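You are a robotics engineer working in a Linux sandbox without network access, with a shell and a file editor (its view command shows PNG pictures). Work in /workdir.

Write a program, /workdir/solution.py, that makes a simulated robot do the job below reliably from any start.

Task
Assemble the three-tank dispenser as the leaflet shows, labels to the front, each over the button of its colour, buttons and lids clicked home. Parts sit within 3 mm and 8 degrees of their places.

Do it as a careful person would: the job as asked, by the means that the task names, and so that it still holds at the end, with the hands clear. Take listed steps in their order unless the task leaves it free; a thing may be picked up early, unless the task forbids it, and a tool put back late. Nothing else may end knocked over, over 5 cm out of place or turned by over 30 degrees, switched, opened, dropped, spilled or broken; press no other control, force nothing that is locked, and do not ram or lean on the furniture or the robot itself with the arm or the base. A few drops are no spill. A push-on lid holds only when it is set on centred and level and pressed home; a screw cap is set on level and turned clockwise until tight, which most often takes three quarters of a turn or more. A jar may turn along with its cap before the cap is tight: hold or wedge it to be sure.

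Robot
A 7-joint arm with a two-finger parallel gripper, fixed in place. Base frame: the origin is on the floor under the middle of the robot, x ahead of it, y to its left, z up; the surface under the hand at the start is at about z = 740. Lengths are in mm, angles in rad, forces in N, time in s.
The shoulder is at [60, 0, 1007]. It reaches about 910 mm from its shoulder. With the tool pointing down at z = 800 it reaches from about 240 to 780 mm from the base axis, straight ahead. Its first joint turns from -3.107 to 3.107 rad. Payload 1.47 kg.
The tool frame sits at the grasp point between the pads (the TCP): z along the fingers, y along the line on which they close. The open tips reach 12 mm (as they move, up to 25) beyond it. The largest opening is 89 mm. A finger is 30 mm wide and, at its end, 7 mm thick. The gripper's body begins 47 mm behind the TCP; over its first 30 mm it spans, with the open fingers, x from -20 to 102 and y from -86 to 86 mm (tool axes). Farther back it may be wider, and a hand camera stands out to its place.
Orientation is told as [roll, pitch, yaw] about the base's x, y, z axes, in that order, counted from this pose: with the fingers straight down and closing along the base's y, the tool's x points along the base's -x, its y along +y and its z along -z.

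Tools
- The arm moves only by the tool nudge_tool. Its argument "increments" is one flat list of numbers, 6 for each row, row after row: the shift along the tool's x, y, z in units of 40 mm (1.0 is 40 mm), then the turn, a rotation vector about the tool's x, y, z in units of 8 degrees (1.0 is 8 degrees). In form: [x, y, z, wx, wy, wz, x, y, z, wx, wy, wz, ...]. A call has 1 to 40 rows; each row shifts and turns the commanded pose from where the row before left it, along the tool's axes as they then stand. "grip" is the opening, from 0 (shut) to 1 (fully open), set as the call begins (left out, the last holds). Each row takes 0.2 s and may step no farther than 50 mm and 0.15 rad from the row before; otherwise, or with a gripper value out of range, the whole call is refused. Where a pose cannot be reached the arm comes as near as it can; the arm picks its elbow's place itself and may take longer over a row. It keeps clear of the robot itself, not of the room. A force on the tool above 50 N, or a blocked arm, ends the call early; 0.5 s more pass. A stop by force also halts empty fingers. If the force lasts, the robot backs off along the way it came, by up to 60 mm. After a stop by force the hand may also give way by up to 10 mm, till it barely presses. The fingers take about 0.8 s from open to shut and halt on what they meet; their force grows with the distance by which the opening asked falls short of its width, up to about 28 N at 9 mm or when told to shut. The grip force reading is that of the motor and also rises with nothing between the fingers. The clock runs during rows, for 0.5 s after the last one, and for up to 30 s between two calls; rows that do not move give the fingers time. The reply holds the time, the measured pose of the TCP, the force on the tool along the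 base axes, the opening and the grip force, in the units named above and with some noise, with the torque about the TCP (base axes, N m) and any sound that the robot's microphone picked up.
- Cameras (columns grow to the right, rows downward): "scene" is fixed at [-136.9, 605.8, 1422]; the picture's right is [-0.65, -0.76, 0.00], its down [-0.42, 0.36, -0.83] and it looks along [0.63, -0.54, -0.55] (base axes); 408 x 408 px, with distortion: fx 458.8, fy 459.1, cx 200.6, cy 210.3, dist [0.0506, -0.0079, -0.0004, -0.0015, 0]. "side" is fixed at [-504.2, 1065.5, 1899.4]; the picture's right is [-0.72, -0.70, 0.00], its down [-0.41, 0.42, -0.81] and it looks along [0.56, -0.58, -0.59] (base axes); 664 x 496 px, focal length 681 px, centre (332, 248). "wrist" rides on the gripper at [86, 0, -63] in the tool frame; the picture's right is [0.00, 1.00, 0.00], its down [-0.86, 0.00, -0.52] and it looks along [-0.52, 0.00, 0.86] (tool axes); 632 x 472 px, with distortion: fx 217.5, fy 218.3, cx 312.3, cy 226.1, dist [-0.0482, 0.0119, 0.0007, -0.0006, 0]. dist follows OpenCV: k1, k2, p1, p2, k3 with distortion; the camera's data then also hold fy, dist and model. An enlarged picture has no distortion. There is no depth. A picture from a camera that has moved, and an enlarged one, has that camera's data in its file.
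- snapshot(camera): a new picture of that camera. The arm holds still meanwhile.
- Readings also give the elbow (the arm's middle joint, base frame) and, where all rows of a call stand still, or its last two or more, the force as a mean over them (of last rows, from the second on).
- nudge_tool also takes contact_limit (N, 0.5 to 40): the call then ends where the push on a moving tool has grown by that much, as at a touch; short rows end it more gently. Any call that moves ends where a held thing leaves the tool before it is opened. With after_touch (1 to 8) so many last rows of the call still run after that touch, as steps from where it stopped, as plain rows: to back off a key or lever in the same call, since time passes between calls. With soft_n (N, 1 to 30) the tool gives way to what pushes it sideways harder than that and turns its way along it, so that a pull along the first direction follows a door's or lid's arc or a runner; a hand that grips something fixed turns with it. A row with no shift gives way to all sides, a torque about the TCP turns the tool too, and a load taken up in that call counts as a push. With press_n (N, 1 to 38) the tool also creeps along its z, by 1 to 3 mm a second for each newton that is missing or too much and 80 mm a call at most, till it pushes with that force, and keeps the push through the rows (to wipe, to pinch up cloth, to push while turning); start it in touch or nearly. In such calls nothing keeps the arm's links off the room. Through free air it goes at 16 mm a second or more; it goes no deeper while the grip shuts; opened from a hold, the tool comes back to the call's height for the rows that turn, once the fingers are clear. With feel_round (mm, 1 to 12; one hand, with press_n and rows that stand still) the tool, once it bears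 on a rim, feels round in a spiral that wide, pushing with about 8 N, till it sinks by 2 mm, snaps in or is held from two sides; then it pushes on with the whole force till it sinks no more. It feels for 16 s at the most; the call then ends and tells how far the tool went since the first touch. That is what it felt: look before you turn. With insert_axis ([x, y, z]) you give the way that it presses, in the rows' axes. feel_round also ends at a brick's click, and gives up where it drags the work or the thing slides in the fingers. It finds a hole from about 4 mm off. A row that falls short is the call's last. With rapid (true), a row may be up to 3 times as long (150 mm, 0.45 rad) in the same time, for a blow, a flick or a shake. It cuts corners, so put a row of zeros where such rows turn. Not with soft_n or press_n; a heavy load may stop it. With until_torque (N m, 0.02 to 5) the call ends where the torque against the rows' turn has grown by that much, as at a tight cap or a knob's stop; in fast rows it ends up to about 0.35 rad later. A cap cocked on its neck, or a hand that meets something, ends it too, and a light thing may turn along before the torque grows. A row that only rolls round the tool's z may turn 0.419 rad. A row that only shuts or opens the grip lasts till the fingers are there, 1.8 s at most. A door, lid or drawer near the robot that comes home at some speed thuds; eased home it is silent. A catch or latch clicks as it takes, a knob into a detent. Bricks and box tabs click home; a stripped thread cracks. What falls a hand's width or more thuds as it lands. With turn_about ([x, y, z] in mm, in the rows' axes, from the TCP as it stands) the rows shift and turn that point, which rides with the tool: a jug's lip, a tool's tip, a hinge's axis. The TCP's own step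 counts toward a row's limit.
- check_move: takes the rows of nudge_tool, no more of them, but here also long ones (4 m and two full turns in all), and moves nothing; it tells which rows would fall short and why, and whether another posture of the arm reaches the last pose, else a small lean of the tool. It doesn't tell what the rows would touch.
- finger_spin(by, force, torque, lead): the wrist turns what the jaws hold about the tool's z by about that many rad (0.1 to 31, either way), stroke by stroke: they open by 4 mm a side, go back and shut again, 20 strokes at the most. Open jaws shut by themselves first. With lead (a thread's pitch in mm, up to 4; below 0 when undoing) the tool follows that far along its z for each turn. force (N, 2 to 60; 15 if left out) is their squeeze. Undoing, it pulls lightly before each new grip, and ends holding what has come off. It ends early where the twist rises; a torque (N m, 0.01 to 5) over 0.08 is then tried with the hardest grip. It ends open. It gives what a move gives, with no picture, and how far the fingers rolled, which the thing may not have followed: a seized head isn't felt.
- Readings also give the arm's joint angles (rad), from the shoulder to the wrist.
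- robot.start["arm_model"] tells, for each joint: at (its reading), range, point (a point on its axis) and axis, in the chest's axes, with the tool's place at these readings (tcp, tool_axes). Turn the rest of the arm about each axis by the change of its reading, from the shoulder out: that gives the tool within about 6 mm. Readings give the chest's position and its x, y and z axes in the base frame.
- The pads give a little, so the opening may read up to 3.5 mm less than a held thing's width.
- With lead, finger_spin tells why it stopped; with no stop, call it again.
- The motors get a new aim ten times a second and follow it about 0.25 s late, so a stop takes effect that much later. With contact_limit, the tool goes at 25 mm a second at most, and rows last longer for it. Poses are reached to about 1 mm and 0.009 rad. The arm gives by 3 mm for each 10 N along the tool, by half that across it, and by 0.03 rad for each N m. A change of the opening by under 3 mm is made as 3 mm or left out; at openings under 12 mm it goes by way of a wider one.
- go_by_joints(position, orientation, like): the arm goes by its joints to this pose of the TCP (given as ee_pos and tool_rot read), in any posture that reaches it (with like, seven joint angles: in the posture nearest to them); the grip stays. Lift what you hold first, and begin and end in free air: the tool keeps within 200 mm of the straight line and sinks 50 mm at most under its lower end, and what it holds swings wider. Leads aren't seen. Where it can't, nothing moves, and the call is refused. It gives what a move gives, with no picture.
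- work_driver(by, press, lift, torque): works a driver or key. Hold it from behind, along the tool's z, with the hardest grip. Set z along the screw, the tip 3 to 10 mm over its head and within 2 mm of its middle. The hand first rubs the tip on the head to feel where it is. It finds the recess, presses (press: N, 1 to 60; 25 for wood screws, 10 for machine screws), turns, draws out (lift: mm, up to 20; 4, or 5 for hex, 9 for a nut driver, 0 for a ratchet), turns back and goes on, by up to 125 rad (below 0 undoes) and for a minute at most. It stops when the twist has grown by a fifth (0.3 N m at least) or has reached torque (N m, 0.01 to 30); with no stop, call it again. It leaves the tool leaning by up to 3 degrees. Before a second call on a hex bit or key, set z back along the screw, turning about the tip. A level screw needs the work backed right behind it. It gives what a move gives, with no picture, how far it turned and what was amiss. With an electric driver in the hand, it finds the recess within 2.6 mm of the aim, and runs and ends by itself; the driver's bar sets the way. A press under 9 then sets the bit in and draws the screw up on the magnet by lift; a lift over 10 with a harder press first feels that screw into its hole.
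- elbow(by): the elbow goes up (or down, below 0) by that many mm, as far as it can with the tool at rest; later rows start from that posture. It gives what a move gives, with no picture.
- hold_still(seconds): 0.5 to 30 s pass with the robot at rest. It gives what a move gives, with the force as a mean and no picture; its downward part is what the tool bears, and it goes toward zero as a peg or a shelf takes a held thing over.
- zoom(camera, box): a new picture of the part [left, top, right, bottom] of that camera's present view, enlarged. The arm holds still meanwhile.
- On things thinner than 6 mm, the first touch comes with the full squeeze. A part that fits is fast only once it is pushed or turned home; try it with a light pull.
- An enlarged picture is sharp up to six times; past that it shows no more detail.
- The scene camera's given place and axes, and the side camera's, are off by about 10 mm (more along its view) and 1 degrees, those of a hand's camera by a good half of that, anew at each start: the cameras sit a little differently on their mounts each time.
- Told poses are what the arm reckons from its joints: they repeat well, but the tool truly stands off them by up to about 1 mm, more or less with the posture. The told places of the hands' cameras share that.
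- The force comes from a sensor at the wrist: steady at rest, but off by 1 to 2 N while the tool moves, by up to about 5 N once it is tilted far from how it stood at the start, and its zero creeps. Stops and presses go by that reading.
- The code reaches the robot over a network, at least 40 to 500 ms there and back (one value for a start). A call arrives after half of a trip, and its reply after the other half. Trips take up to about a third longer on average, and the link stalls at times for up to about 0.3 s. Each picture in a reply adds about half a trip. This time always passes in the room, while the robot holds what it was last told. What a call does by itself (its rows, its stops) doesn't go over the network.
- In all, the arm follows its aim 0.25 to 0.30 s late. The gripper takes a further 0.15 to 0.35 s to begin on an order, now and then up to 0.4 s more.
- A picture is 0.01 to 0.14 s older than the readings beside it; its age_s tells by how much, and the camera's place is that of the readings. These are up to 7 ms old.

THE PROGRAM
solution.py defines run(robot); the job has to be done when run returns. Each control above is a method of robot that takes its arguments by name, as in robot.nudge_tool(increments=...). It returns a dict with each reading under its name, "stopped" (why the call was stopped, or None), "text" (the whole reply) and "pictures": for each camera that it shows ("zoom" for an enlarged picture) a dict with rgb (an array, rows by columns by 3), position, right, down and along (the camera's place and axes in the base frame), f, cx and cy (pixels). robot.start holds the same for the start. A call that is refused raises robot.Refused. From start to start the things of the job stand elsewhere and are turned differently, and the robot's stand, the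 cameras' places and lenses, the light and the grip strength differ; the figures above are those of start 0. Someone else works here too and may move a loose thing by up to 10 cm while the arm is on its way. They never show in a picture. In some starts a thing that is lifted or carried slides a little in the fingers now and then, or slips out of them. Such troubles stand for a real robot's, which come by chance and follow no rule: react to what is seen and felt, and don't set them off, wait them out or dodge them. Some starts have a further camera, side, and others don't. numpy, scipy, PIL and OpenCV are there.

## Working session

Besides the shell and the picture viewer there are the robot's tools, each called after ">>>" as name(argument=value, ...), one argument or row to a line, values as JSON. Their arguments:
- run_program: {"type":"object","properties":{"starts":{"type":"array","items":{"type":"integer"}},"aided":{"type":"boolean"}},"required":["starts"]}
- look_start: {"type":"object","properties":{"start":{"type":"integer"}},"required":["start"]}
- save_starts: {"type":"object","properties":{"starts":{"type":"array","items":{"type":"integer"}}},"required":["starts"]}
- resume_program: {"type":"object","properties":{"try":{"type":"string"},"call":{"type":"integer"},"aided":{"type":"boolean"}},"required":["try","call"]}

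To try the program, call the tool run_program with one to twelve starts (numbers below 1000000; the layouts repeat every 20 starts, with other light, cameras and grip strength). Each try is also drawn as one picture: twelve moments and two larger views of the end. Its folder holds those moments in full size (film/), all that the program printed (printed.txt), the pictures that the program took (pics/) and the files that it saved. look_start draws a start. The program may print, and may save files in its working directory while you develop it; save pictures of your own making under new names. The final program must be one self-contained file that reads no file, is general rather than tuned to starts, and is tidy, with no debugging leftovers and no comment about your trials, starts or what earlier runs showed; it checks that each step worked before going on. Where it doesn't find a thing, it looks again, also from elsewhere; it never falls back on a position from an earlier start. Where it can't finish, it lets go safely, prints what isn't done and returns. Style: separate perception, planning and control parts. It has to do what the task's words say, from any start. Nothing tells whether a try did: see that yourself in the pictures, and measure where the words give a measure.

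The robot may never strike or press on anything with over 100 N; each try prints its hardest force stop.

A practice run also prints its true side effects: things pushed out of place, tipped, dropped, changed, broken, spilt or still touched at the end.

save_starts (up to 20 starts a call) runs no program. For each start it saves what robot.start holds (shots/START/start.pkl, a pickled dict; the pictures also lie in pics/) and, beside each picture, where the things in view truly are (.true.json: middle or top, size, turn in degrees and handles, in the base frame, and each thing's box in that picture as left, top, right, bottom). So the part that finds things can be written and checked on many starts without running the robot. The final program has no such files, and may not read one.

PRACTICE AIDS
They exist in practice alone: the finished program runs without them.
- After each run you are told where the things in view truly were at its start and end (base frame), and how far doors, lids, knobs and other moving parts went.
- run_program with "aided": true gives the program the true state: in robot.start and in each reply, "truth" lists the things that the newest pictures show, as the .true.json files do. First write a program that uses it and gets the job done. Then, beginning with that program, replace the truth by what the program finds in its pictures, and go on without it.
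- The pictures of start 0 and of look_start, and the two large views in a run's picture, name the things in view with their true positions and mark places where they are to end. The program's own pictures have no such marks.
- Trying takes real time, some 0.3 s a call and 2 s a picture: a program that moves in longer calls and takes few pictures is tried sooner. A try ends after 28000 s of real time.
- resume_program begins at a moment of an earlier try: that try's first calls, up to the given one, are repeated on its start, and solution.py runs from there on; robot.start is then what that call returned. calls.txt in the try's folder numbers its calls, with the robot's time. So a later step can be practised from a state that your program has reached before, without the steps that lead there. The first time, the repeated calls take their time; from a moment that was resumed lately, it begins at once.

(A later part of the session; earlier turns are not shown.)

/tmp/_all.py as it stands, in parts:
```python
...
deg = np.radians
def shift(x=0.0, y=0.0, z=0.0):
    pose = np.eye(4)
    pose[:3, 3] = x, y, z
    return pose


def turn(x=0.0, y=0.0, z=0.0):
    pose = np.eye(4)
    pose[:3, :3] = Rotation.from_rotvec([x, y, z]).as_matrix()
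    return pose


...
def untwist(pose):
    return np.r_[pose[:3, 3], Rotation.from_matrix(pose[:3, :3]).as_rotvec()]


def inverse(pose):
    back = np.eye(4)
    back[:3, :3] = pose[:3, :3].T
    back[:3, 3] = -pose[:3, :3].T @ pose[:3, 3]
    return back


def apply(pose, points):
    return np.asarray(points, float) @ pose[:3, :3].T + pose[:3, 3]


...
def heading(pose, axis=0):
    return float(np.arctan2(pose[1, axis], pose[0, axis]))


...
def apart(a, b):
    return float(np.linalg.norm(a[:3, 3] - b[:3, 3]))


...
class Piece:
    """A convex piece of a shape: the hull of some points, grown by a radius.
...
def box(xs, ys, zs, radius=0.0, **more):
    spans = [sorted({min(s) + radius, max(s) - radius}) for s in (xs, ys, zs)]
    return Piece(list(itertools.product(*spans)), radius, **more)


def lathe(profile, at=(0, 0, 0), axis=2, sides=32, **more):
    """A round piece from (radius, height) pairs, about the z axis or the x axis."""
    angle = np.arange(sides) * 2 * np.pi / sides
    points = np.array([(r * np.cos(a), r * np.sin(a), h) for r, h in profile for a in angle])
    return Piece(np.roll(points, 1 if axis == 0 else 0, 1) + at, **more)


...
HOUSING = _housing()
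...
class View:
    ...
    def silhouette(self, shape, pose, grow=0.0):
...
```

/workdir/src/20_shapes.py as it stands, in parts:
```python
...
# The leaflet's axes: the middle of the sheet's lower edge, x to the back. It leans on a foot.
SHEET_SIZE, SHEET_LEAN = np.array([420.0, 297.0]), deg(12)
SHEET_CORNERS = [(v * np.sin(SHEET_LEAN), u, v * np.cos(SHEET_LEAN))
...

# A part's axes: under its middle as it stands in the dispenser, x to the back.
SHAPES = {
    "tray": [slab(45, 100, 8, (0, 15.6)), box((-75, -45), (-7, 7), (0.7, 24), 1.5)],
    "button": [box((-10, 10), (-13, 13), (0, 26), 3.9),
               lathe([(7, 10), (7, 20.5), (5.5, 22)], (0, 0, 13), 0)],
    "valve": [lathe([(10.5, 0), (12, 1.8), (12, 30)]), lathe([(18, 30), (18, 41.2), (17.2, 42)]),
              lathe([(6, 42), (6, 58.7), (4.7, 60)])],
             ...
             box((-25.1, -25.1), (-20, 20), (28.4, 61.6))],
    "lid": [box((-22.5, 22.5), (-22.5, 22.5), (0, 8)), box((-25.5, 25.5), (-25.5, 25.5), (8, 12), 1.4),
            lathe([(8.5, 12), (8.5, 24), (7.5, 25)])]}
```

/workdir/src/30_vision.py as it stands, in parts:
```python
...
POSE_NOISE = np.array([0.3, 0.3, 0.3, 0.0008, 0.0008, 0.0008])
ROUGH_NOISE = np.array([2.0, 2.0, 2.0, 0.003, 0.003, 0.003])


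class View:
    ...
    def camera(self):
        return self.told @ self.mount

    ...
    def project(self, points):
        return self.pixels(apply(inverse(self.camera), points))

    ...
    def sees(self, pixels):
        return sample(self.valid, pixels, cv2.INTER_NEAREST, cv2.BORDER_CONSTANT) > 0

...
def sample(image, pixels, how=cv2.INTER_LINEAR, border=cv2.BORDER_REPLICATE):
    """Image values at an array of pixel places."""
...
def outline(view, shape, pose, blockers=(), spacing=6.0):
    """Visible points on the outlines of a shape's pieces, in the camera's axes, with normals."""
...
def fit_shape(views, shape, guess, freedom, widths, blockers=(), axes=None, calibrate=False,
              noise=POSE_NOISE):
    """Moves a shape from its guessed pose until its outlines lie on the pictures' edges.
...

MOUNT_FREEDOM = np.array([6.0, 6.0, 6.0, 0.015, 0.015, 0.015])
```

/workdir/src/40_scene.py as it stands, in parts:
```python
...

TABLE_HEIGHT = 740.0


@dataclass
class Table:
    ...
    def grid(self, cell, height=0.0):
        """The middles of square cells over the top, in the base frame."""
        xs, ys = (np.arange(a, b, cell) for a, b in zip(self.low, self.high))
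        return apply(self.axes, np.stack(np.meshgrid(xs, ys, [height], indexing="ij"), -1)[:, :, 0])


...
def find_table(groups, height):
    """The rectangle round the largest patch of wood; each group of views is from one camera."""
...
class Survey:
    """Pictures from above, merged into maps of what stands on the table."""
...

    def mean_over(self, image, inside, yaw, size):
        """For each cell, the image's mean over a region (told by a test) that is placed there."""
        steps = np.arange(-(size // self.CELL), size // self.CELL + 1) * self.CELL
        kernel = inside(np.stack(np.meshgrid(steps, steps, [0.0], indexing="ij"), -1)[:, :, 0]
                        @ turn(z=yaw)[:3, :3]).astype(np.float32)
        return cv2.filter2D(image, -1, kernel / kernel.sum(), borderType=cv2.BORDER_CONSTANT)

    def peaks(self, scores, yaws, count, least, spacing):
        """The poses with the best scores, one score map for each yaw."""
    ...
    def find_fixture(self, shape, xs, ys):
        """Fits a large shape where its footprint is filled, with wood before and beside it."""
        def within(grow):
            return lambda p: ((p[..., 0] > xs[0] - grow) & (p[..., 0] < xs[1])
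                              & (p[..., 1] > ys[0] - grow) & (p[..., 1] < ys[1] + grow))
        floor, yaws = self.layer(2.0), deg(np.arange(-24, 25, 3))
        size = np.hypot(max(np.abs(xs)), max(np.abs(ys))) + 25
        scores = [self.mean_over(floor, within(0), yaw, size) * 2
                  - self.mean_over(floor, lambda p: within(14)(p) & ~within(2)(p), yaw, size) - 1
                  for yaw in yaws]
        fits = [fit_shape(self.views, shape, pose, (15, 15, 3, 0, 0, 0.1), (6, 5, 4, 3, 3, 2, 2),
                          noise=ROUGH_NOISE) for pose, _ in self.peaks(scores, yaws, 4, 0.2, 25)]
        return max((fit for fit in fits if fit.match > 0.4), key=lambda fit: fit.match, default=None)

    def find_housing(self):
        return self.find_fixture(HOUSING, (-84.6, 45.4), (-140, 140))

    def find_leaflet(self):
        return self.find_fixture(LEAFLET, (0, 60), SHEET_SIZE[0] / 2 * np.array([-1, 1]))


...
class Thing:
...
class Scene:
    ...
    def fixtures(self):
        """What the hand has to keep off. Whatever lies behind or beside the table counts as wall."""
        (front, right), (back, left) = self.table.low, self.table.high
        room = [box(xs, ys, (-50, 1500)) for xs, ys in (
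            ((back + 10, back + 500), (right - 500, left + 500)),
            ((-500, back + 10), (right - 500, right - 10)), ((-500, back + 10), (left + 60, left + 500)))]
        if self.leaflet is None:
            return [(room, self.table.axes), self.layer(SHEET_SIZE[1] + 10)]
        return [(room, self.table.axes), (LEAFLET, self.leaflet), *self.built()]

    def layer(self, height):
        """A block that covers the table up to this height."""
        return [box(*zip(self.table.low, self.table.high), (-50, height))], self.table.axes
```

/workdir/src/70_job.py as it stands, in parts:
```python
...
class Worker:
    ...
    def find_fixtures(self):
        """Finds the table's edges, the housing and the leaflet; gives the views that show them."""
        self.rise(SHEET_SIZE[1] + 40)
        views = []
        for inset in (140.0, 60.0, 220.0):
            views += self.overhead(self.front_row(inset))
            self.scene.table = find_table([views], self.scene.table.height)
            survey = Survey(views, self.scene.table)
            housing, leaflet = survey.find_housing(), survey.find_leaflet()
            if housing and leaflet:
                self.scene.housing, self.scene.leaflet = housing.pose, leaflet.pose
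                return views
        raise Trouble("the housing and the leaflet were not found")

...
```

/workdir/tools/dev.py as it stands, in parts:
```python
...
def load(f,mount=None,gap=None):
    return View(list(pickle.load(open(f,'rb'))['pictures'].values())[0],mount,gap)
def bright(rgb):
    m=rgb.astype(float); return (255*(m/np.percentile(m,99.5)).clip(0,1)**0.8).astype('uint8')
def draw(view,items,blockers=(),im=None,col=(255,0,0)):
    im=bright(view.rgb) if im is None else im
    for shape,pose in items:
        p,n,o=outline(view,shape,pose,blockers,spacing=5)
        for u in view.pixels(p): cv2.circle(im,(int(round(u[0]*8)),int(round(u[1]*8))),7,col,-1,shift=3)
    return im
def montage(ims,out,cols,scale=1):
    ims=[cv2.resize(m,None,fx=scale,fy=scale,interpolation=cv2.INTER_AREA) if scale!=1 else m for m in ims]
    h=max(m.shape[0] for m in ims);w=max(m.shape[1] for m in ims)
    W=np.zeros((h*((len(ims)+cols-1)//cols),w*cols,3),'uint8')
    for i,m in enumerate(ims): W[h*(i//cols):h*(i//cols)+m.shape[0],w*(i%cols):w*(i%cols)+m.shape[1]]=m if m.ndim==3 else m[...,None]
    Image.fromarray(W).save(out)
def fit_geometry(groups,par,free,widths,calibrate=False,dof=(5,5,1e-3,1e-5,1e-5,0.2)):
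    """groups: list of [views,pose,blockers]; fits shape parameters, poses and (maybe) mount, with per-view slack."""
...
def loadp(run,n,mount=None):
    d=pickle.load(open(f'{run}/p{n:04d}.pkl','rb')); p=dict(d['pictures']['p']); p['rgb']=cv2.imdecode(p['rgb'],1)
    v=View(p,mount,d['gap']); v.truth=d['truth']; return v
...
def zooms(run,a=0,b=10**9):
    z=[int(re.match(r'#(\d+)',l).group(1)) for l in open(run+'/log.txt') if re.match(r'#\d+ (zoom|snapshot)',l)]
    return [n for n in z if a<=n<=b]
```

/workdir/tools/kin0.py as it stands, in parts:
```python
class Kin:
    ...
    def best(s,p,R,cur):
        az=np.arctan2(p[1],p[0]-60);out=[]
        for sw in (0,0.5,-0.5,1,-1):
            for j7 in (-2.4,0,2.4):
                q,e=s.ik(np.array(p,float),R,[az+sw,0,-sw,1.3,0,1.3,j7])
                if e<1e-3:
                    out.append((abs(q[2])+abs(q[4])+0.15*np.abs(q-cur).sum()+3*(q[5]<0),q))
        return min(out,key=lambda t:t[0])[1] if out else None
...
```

View /workdir/view/a.png

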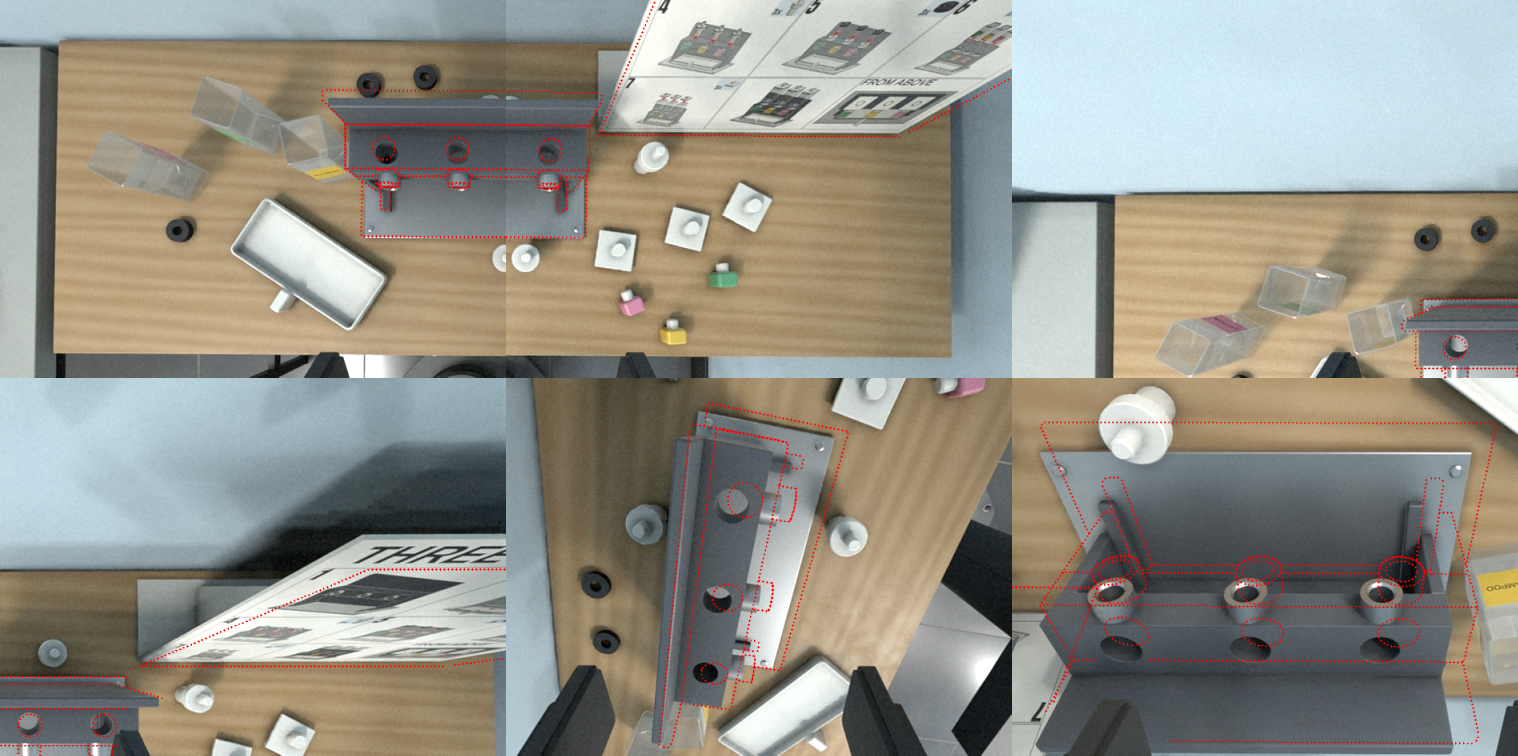

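```bash
cd /workdir; python3 - <<'EOF'
s=open('src/30_vision.py').read()
s=s.replace('''MOUNT_FREEDOM = np.array([6.0, 6.0, 6.0, 0.015, 0.015, 0.015])
''','''def edge_scores(view, points, normals, step):
    """The mean edge strength under each of several sets of outline points."""
    blur = max(0.5 * step * view.f / np.median(points[..., 2]), 0.7)
    tones = cv2.GaussianBlur(view.tones * np.float32((1.0, 1.5, 1.5)), (0, 0), blur)
    pixels = view.pixels(points)
    slope = sum(sample(cv2.Sobel(tones, -1, 1 - k, k), pixels) * normals[:, k:k + 1].astype(np.float32)
                for k in (0, 1))
    contrast = np.linalg.norm(slope, axis=-1) * np.hypot(blur, 1.2) * 0.3
    return (contrast / (contrast + 0.25) * view.sees(pixels)).mean(-1)


def search_shape(views, shape, guess, spans, step, yaws=(0.0,), blockers=()):
    """Tries a shape on a grid of places round its guessed pose; gives the pose that fits best."""
    steps = [np.arange(-(span // step), span // step + 1) * step for span in spans]
    offsets = np.array(list(itertools.product(*steps))) @ guess[:3, :3].T
    scores = np.zeros((len(yaws), len(offsets)))
    for (row, yaw), view in itertools.product(enumerate(yaws), views):
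        points, normals, _ = outline(view, shape, guess @ turn(z=yaw), blockers)
        if len(points) >= 8:
            some = slice(None, None, len(points) // 200 + 1)
            moved = points[some] + (offsets @ view.camera[:3, :3])[:, None]
            scores[row] += edge_scores(view, moved, normals[some], step) * min(len(points), 200)
    row, column = np.unravel_index(scores.argmax(), scores.shape)
    return shift(*offsets[column]) @ guess @ turn(z=yaws[row])


def find_mount(views, shape, guess):
    """Sets the shared mount roughly, so that views from several sides agree on a shape's place."""
    middle = np.concatenate([piece.points for piece in shape]).mean(0)
    rows = [np.c_[np.eye(3), np.zeros((3, 3))] / 8, [[0, 0, 0, 0, 0, 1 / 4]]]
    values = [np.zeros(3), [TABLE_HEIGHT / 4]]
    for view in views:
        pose = search_shape([view], shape, guess, (21, 21, 18), 3.0)
        fit = fit_shape([view], shape, pose, (4, 4, 4, 0.01, 0.01, 0.02), (3, 2, 1.5, 1), noise=0.0)
        weight = max(fit.match - 0.35, 0.01) * 2
        rows.append(weight * np.c_[-view.camera[:3, :3], np.eye(3)])
        values.append(weight * (apply(fit.pose, middle) - guess[:3, :3] @ middle))
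    solution = np.linalg.lstsq(np.vstack(rows), np.concatenate(values), rcond=None)[0]
    views[0].mount[:] = views[0].mount @ shift(*solution[:3])
    return shift(*solution[3:] - guess[:3, 3]) @ guess
''')
s=s.replace("ROUGH_NOISE = np.array([2.0, 2.0, 2.0, 0.003, 0.003, 0.003])","ROUGH_NOISE = np.array([2.0, 2.0, 2.0, 0.003, 0.003, 0.003])\nMOUNT_FREEDOM = np.array([6.0, 6.0, 10.0, 0.015, 0.015, 0.015])\nTABLE_HEIGHT = 740.0")
open('src/30_vision.py','w').write(s)
s=open('src/40_scene.py').read()
s=s.replace("TABLE_HEIGHT = 740.0\n\n\n","")
s=s.replace('''        fits = [fit_shape(self.views, shape, pose, (15, 15, 3, 0, 0, 0.1), (6, 5, 4, 3, 3, 2, 2),
                          noise=ROUGH_NOISE) for pose, _ in self.peaks(scores, yaws, 4, 0.2, 25)]
        return max((fit for fit in fits if fit.match > 0.4), key=lambda fit: fit.match, default=None)
''','''        for pose, _ in self.peaks(scores, yaws, 5, 0.2, 30):
            views = self.nearest(pose, 4)
            pose = search_shape(views, shape, pose, (16, 16, 16), 4.0, deg([-3, -1, 1, 3]))
            fit = fit_shape(views, shape, pose, (8, 8, 8, 0, 0, 0.05), (4, 3, 3, 2, 2), noise=ROUGH_NOISE)
            if fit.match > 0.5:
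                return fit.pose
        return None
''')
s=s.replace('''    def mean_over(self''','''    def nearest(self, pose, count):
        """The views that have a place in sight from nearest by."""
        views = [view for view in self.views if view.sees(view.project(pose[None, :3, 3]))[0]]
        return sorted(views, key=lambda view: apart(view.camera, pose))[:count]

    def mean_over(self''')
open('src/40_scene.py','w').write(s)
EOF
cat > /tmp/a.py <<'EOF'
import sys; sys.path.insert(0,'/workdir/tools')
from dev import *
import time
def Lf(p):
    c=[(v*np.sin(p['Lf_lean']/100),u,p['Lf_z']+v*np.cos(p['Lf_lean']/100)) for u in (-p['Lf_w'],p['Lf_w']) for v in (0,p['Lf_h'])]
    return [Piece(c)]
ims=[]
for s in (1,7,9,12):
    r=f'runs/013_start{s}'; m0,H0,L=pickle.load(open(r+'/cal.pkl','rb')); z=zooms(r); m=np.eye(4)
    V=[loadp(r,n,m) for n in z]; t0=time.time()
    t=find_table([V[:10]],740); S=Survey(V[:10],t); H=S.find_housing(); t1=time.time()
    print(s,'rough',H[:3,3],np.degrees(heading(H)),t1-t0)
    H=find_mount(S.nearest(H,2)+V[16:],HOUSING,H); print('  mount',untwist(m),H[:3,3],time.time()-t1)
    W=S.nearest(H,4)+V[16:]
    f=fit_shape(W,HOUSING,H,(5,5,3,0,0,0.03),(3,2,2,1.5,1),calibrate=True,noise=ROUGH_NOISE); print('  ',f.pose[:3,3],f.match,untwist(m)*[1,1,1,57,57,57])
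    H=f.pose; H[2,3]=H0[2,3]
    f=fit_shape(W,HOUSING,H,(5,5,0,0,0,0.01),(2,1.5,1,1,.7,.7,.5),calibrate=True); print('  ',f.pose[:3,3],f.match,untwist(m)*[1,1,1,57,57,57],time.time()-t1)
    pickle.dump((m,f.pose,L),open(r+'/cal.pkl','wb'))
    L[2,3]=740; g=[V,L,Lf]
    p=fit_geometry([g],dict(Lf_lean=26,Lf_z=2,Lf_w=210,Lf_h=297),['Lf_lean','Lf_z','Lf_w','Lf_h'],(12,12,10,10,8,8,6,6,4,4,3,3,2,2,1,1),dof=(9,9,1e-3,1e-5,1e-5,0.2))
    ims+=[draw(V[k],[(Lf(p),g[1])]) for k in (11,13,15)]
montage(ims[:6],'view/a.png',3,0.7)
EOF
python3 /tmp/a.py
```

```text
1 rough [591.48 -50.88 727.46] -0.1085911577795071 1.026867389678955
  mount [  4.75  -8.31 -12.7    0.     0.     0.  ] [600.07 -55.55 739.21] 0.5980303287506104
   [600.47 -54.96 739.29] 0.7933542436379762 [  6.67  -4.24 -12.44   0.67  -0.33  -0.19]
   [600.25 -55.21 740.04] 0.7288159546503389 [  6.81  -4.04 -13.19   0.69  -0.35  -0.11] 1.2133560180664062
match 0.82 Lf_lean=25.50(0.12) Lf_z=4.49(0.44) Lf_w=211.17(0.24) Lf_h=281.35(0.68)
 view slack rms [0.12 0.07 0.05 0.26 0.33 0.21]
 pose Lf [ 665.68 -425.28  740.  ] [-0.   -0.   -0.15]
7 rough [463.65 319.73 747.16] 44.92494378982299 0.9979126453399658
  mount [3.69 4.48 5.48 0.   0.   0.  ] [463.18 314.6  741.4 ] 0.5666706562042236
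   [463.04 314.63 740.85] 0.8175067849054239 [ 3.6   3.67  5.66 -0.14  0.04 -0.24]
   [463.31 314.88 739.94] 0.7413258524289008 [ 3.85  3.41  6.47 -0.14 -0.   -0.16] 1.1492221355438232
match 0.83 Lf_lean=25.03(0.10) Lf_z=4.20(0.44) Lf_w=211.22(0.22) Lf_h=302.35(0.66)
 view slack rms [0.12 0.06 0.06 0.22 0.3  0.26]
 pose Lf [739.12  68.17 740.  ] [ 0.    0.   35.26]
9 rough [650.89  -7.38 746.47] 0.11003262864378388 1.004490613937378
  mount [-2.57  0.56  6.54  0.    0.    0.  ] [650.62  -4.81 740.13] 0.591841459274292
   [650.39  -4.83 739.76] 0.7711440843179822 [-2.9   1.12  6.71  0.14  0.05  0.05]
   [650.75  -4.9  739.84] 0.710118368447091 [-3.17  1.32  6.76  0.15  0.11  0.02] 1.2070610523223877
match 0.81 Lf_lean=24.92(0.11) Lf_z=3.36(0.46) Lf_w=212.29(0.28) Lf_h=302.69(0.78)
 view slack rms [0.1  0.09 0.05 0.25 0.35 0.3 ]
 pose Lf [ 709.43 -426.85  740.  ] [-0.   -0.    0.49]
12 rough [ 602.39 -152.01  735.01] -0.18106410351271135 1.0172829627990723
  mount [ 3.32  1.36 -5.54  0.    0.    0.  ] [ 601.55 -155.25  740.66] 0.6251323223114014
   [ 601.45 -154.88  740.6 ] 0.7759211206407586 [ 4.11  1.79 -5.76  0.03 -0.12 -0.32]
   [ 601.58 -154.98  740.74] 0.7140052912950251 [ 4.15  1.84 -5.9   0.04 -0.11 -0.27] 1.2949860095977783
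match 0.8 Lf_lean=24.81(0.12) Lf_z=5.00(0.43) Lf_w=211.68(0.20) Lf_h=302.76(0.64)
 view slack rms [0.13 0.09 0.08 0.23 0.41 0.22]
 pose Lf [ 636.87 -460.68  740.  ] [-0.    0.   -8.79]
```

View /workdir/view/a.png

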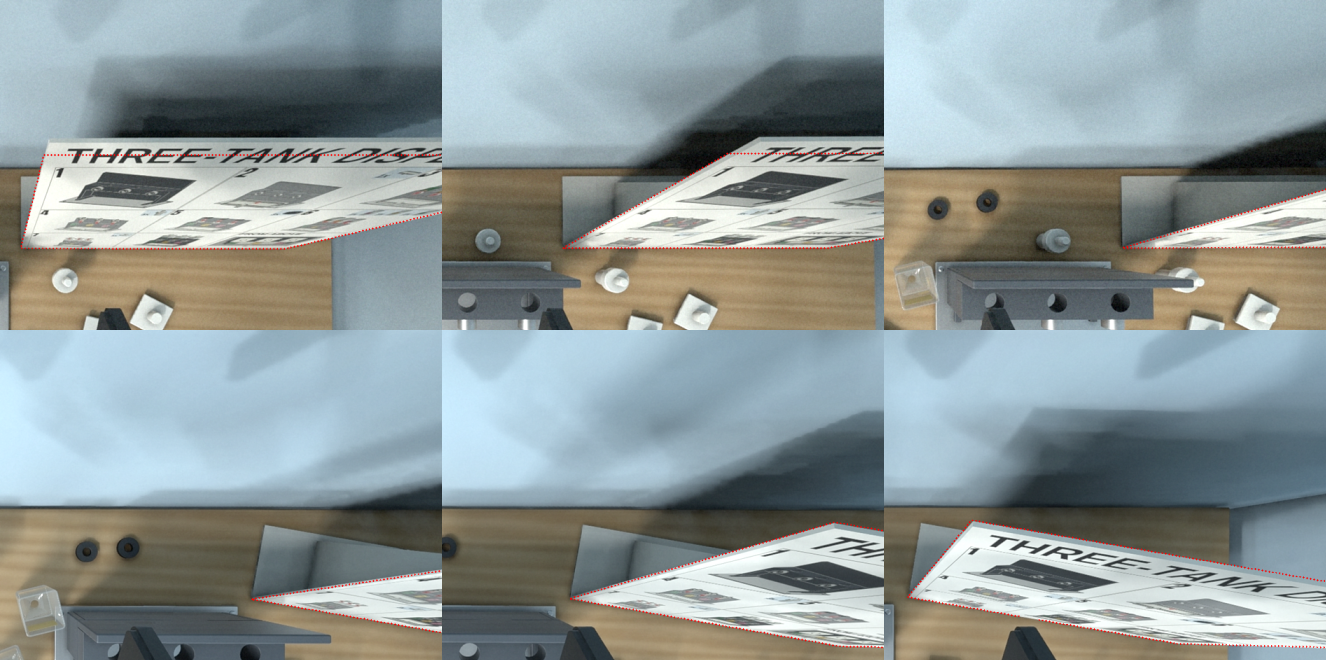

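```bash
cd /workdir; python3 - <<'EOF'
s=open('src/20_shapes.py').read()
a=s.index("SHEET_SIZE, SHEET_LEAN"); b=s.index("# A part's axes")
s=s[:a]+'''SHEET_WIDTH, SHEET_LENGTH = 423.0, 302.5
SHEET = shift(z=4.0) @ turn(y=deg(14.3))
SHEET_CORNERS = apply(SHEET, [(0, side * SHEET_WIDTH / 2, z) for side in (-1, 1) for z in (0, SHEET_LENGTH)])
LEAFLET = [Piece(SHEET_CORNERS),
           Piece([*SHEET_CORNERS, *SHEET_CORNERS + (8, 0, 0),
                  *box((0, 108), (-SHEET_WIDTH / 2, SHEET_WIDTH / 2), (0, 5)).points], drawn=False)]

'''+s[b:]
s=s.replace('''    "lid": [box((-22.5, 22.5), (-22.5, 22.5), (0, 8)), box((-25.5, 25.5), (-25.5, 25.5), (8, 12), 1.4),
            lathe([(8.5, 12), (8.5, 24), (7.5, 25)])]}''','''    "lid": [box((-22, 22), (-22, 22), (0, 7)), box((-25.5, 25.5), (-25.5, 25.5), (7, 11), 1.4),
            lathe([(8.7, 11), (8.7, 24), (7.7, 25)])]}''')
open('src/20_shapes.py','w').write(s)
s=open('src/40_scene.py').read()
s=s.replace("SHEET_SIZE[0] / 2 * np.array([-1, 1])","(-SHEET_WIDTH / 2, SHEET_WIDTH / 2)").replace("SHEET_SIZE[1] + 10","SHEET_LENGTH + 5").replace("(16, 16, 16), 4.0","(16, 16, 24), 4.0")
open('src/40_scene.py','w').write(s)
s=open('src/70_job.py').read()
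s=s.replace("SHEET_SIZE[1] + 40","SHEET_LENGTH + 35")
open('src/70_job.py','w').write(s)
EOF
cat >> tools/dev.py <<'EOF'
def true_things(views):
    T={}
    for v in views:
        for t in v.truth or []: T[(t['name'],tuple(t['centre']))]=t
    out=[]
    for t in T.values():
        k=t['name'].split()[-1]
        if k not in SHAPES or (k=='tray' and 'drip' not in t['name']): continue
        P=shift(*t['centre'][:2],t['foot_top_z'][0])@turn(z=deg(t['yaw']+90))
        if k=='tray': P=P@shift(15)
        if k=='button': P=P@shift(-6)
        th=Thing(k,P); th.name=t['name']; out.append(th)
    return out
def survey_run(r,n=16):
    m,H,L=pickle.load(open(r+'/cal.pkl','rb')); V=[loadp(r,k,m) for k in zooms(r)[:n]]
    t=find_table([V],H[2,3]); S=Survey(V,t); return V,S,H
EOF
cat > /tmp/a.py <<'EOF'
import sys; sys.path.insert(0,'/workdir/tools')
from dev import *
ims=[]
for s in (1,7,9,12):
    V,S,H=survey_run(f'runs/013_start{s}'); L=S.find_leaflet(); T=true_things(V); print(s,'wood',S.wood,'leaflet',L[:3,3],len(T))
    st={}
    for t in T:
        for v in S.nearest(t.pose,2):
            m=v.silhouette(SHAPES[t.kind][:1] if t.kind=='button' else SHAPES[t.kind],t.pose)&v.valid&(1-v.silhouette(HOUSING,H))&(1-v.silhouette(LEAFLET,L)); m=cv2.erode(m,np.ones((5,5)))
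            st.setdefault(t.name if t.kind=='button' else t.kind,[]).append(v.tones[m>0]-S.wood)
    for v in V:
        px=v.project(S.table.grid(6)[4:-4,4:-4]); m=np.zeros_like(v.valid)
        for sh,p in [t.placed for t in T]+[(HOUSING,H),(LEAFLET,L)]: m|=v.silhouette(sh,p,grow=6)
        ok=v.sees(px)&(sample(m,px,cv2.INTER_NEAREST)==0); st.setdefault('wood',[]).append(sample(v.tones,px)[ok]-S.wood)
    if s in (1,12,9):
      for k,x in sorted(st.items()):
        q=np.percentile(np.concatenate(x),[0.3,50,99.7] if k=='wood' else [5,50,95],axis=0); print(f'  {k[:6]:7}',q[:,0],q[:,1],q[:,2])
    ims.append(np.hstack([(S.layer(z)[::-1,::-1]*255).astype('uint8') for z in (5.0,36.)]))
montage(ims,'view/a.png',1)
EOF
python3 /tmp/a.py
```

```text
1 wood [4.36 0.43 0.06] leaflet [ 665.93 -425.71  740.77] 16
  green   [-0.45 -0.15 -0.02] [-0.67 -0.64 -0.45] [0.21 0.3  0.34]
  lid     [0.09 0.46 0.55] [-0.49 -0.44 -0.43] [-0.04 -0.03 -0.02]
  pink p  [-0.15  0.13  0.29] [-0.23 -0.2  -0.13] [-0.37 -0.35 -0.28]
  ring    [-1.39 -0.87 -0.55] [-0.55 -0.5  -0.1 ] [-0.07 -0.05 -0.02]
  tank    [-0.1   0.11  0.35] [-0.4  -0.31 -0.14] [-0.06 -0.03  0.05]
  tray    [-0.06  0.67  0.8 ] [-0.53 -0.44 -0.41] [-0.04 -0.04 -0.02]
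  valve   [-0.4   0.32  0.59] [-0.58 -0.45 -0.41] [-0.04 -0.03 -0.01]
  wood    [-0.75 -0.01  0.34] [-0.18 -0.    0.08] [-0.02  0.    0.03]
  yellow  [-0.22  0.03  0.15] [0.15 0.44 0.49] [0.15 0.24 0.27]
7 wood [4.44 0.36 0.06] leaflet [739.49  67.61 740.75] 16
9 wood [4.51 0.46 0.05] leaflet [ 708.76 -426.26  741.3 ] 16
  green   [-0.51 -0.11  0.01] [-0.68 -0.65 -0.42] [0.22 0.31 0.33]
  lid     [0.04 0.49 0.64] [-0.5  -0.45 -0.43] [-0.04 -0.03 -0.03]
  pink p  [-0.06  0.2   0.34] [-0.23 -0.19 -0.1 ] [-0.37 -0.36 -0.31]
  ring    [-1.5  -0.81 -0.57] [-0.54 -0.51 -0.17] [-0.06 -0.05 -0.03]
  tank    [-0.11  0.06  0.2 ] [-0.41 -0.3  -0.19] [-0.1  -0.03  0.02]
  tray    [-0.09  0.63  0.71] [-0.53 -0.45 -0.42] [-0.04 -0.04 -0.03]
  valve   [-0.27  0.31  0.57] [-0.58 -0.46 -0.4 ] [-0.04 -0.03 -0.02]
  wood    [-0.75 -0.02  0.34] [-0.19 -0.    0.08] [-0.02  0.    0.02]
  yellow  [-0.43  0.01  0.2 ] [0.28 0.38 0.49] [0.17 0.23 0.26]
12 wood [4.38 0.43 0.06] leaflet [ 636.37 -461.32  741.51] 16
  green   [-0.64 -0.2  -0.09] [-0.67 -0.64 -0.43] [0.21 0.3  0.33]
  lid     [0.09 0.44 0.53] [-0.48 -0.45 -0.43] [-0.04 -0.03 -0.02]
  pink p  [-0.09  0.16  0.29] [-0.24 -0.2  -0.12] [-0.37 -0.34 -0.26]
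  ring    [-1.36 -0.73 -0.53] [-0.54 -0.48 -0.13] [-0.06 -0.05 -0.03]
  tank    [-0.09  0.09  0.26] [-0.42 -0.31 -0.18] [-0.04 -0.03  0.01]
  tray    [-0.06  0.66  0.74] [-0.52 -0.44 -0.41] [-0.04 -0.04 -0.02]
  valve   [-0.34  0.15  0.55] [-0.58 -0.48 -0.42] [-0.04 -0.03 -0.01]
  wood    [-0.83 -0.01  0.31] [-0.17 -0.    0.08] [-0.02  0.    0.02]
  yellow  [-0.18  0.05  0.16] [0.26 0.44 0.49] [0.17 0.24 0.26]
```

View /workdir/view/a.png

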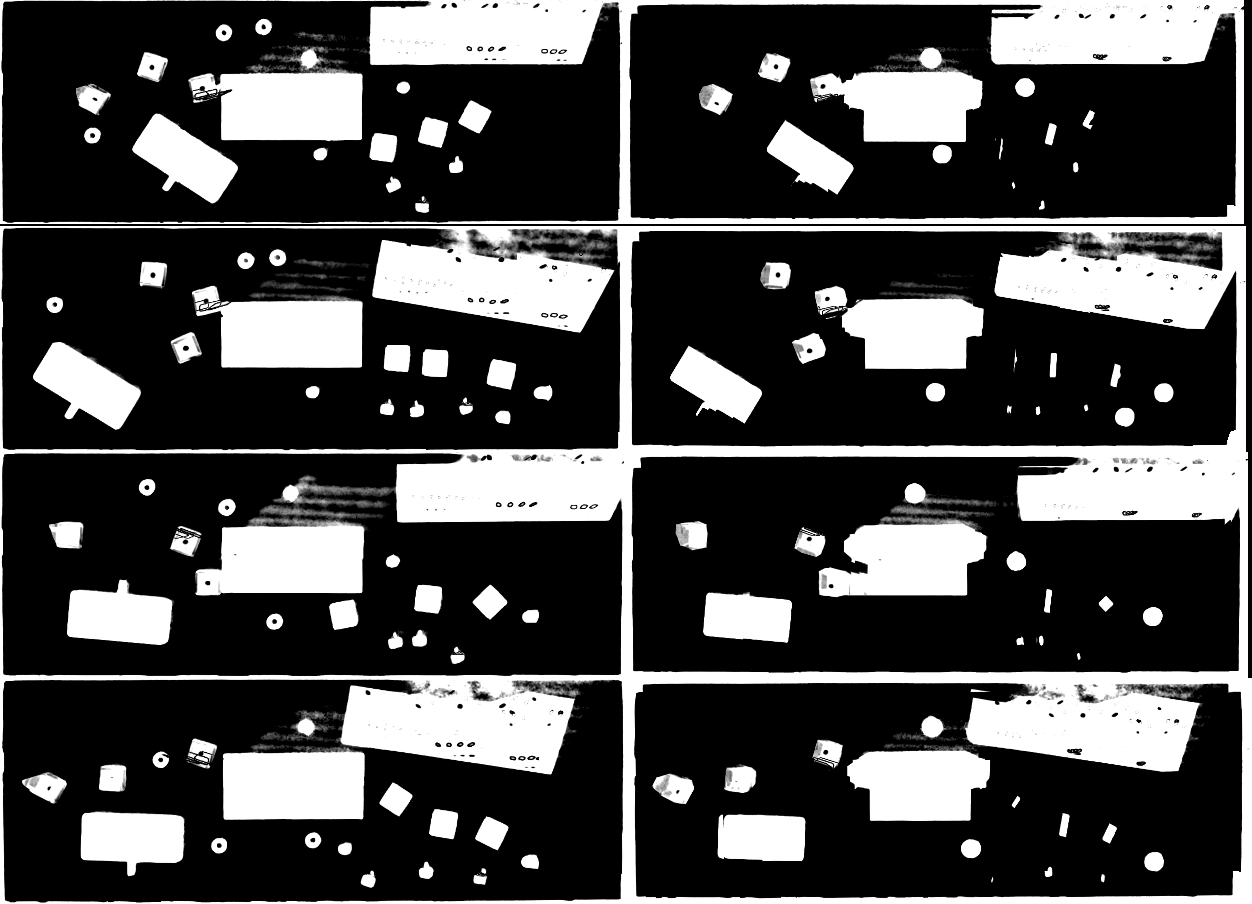

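```bash
cd /workdir; cat > /tmp/a.py <<'EOF'
import sys; sys.path.insert(0,'/workdir/tools')
from dev import *
ims=[]
for s in (1,12):
    V,S,H=survey_run(f'runs/013_start{s}'); L=S.find_leaflet()
    g=np.stack(np.meshgrid([0.],np.arange(211,-211,-.6),np.arange(200,0,-.6),indexing='ij'),-1)[0].transpose(1,0,2)
    P=apply(L@SHEET,g); c=L@SHEET@shift(0,-140,45)
    vs=sorted([v for v in V if v.sees(v.project(c[None,:3,3]))[0]],key=lambda v:(inverse(c)@v.camera)[0,3]/apart(c,v.camera)**2)
    ims.append(bright(sample(vs[0].rgb,vs[0].project(P))))
montage(ims,'view/a.png',2)
EOF
python3 /tmp/a.py
```

```text
(no output)
```

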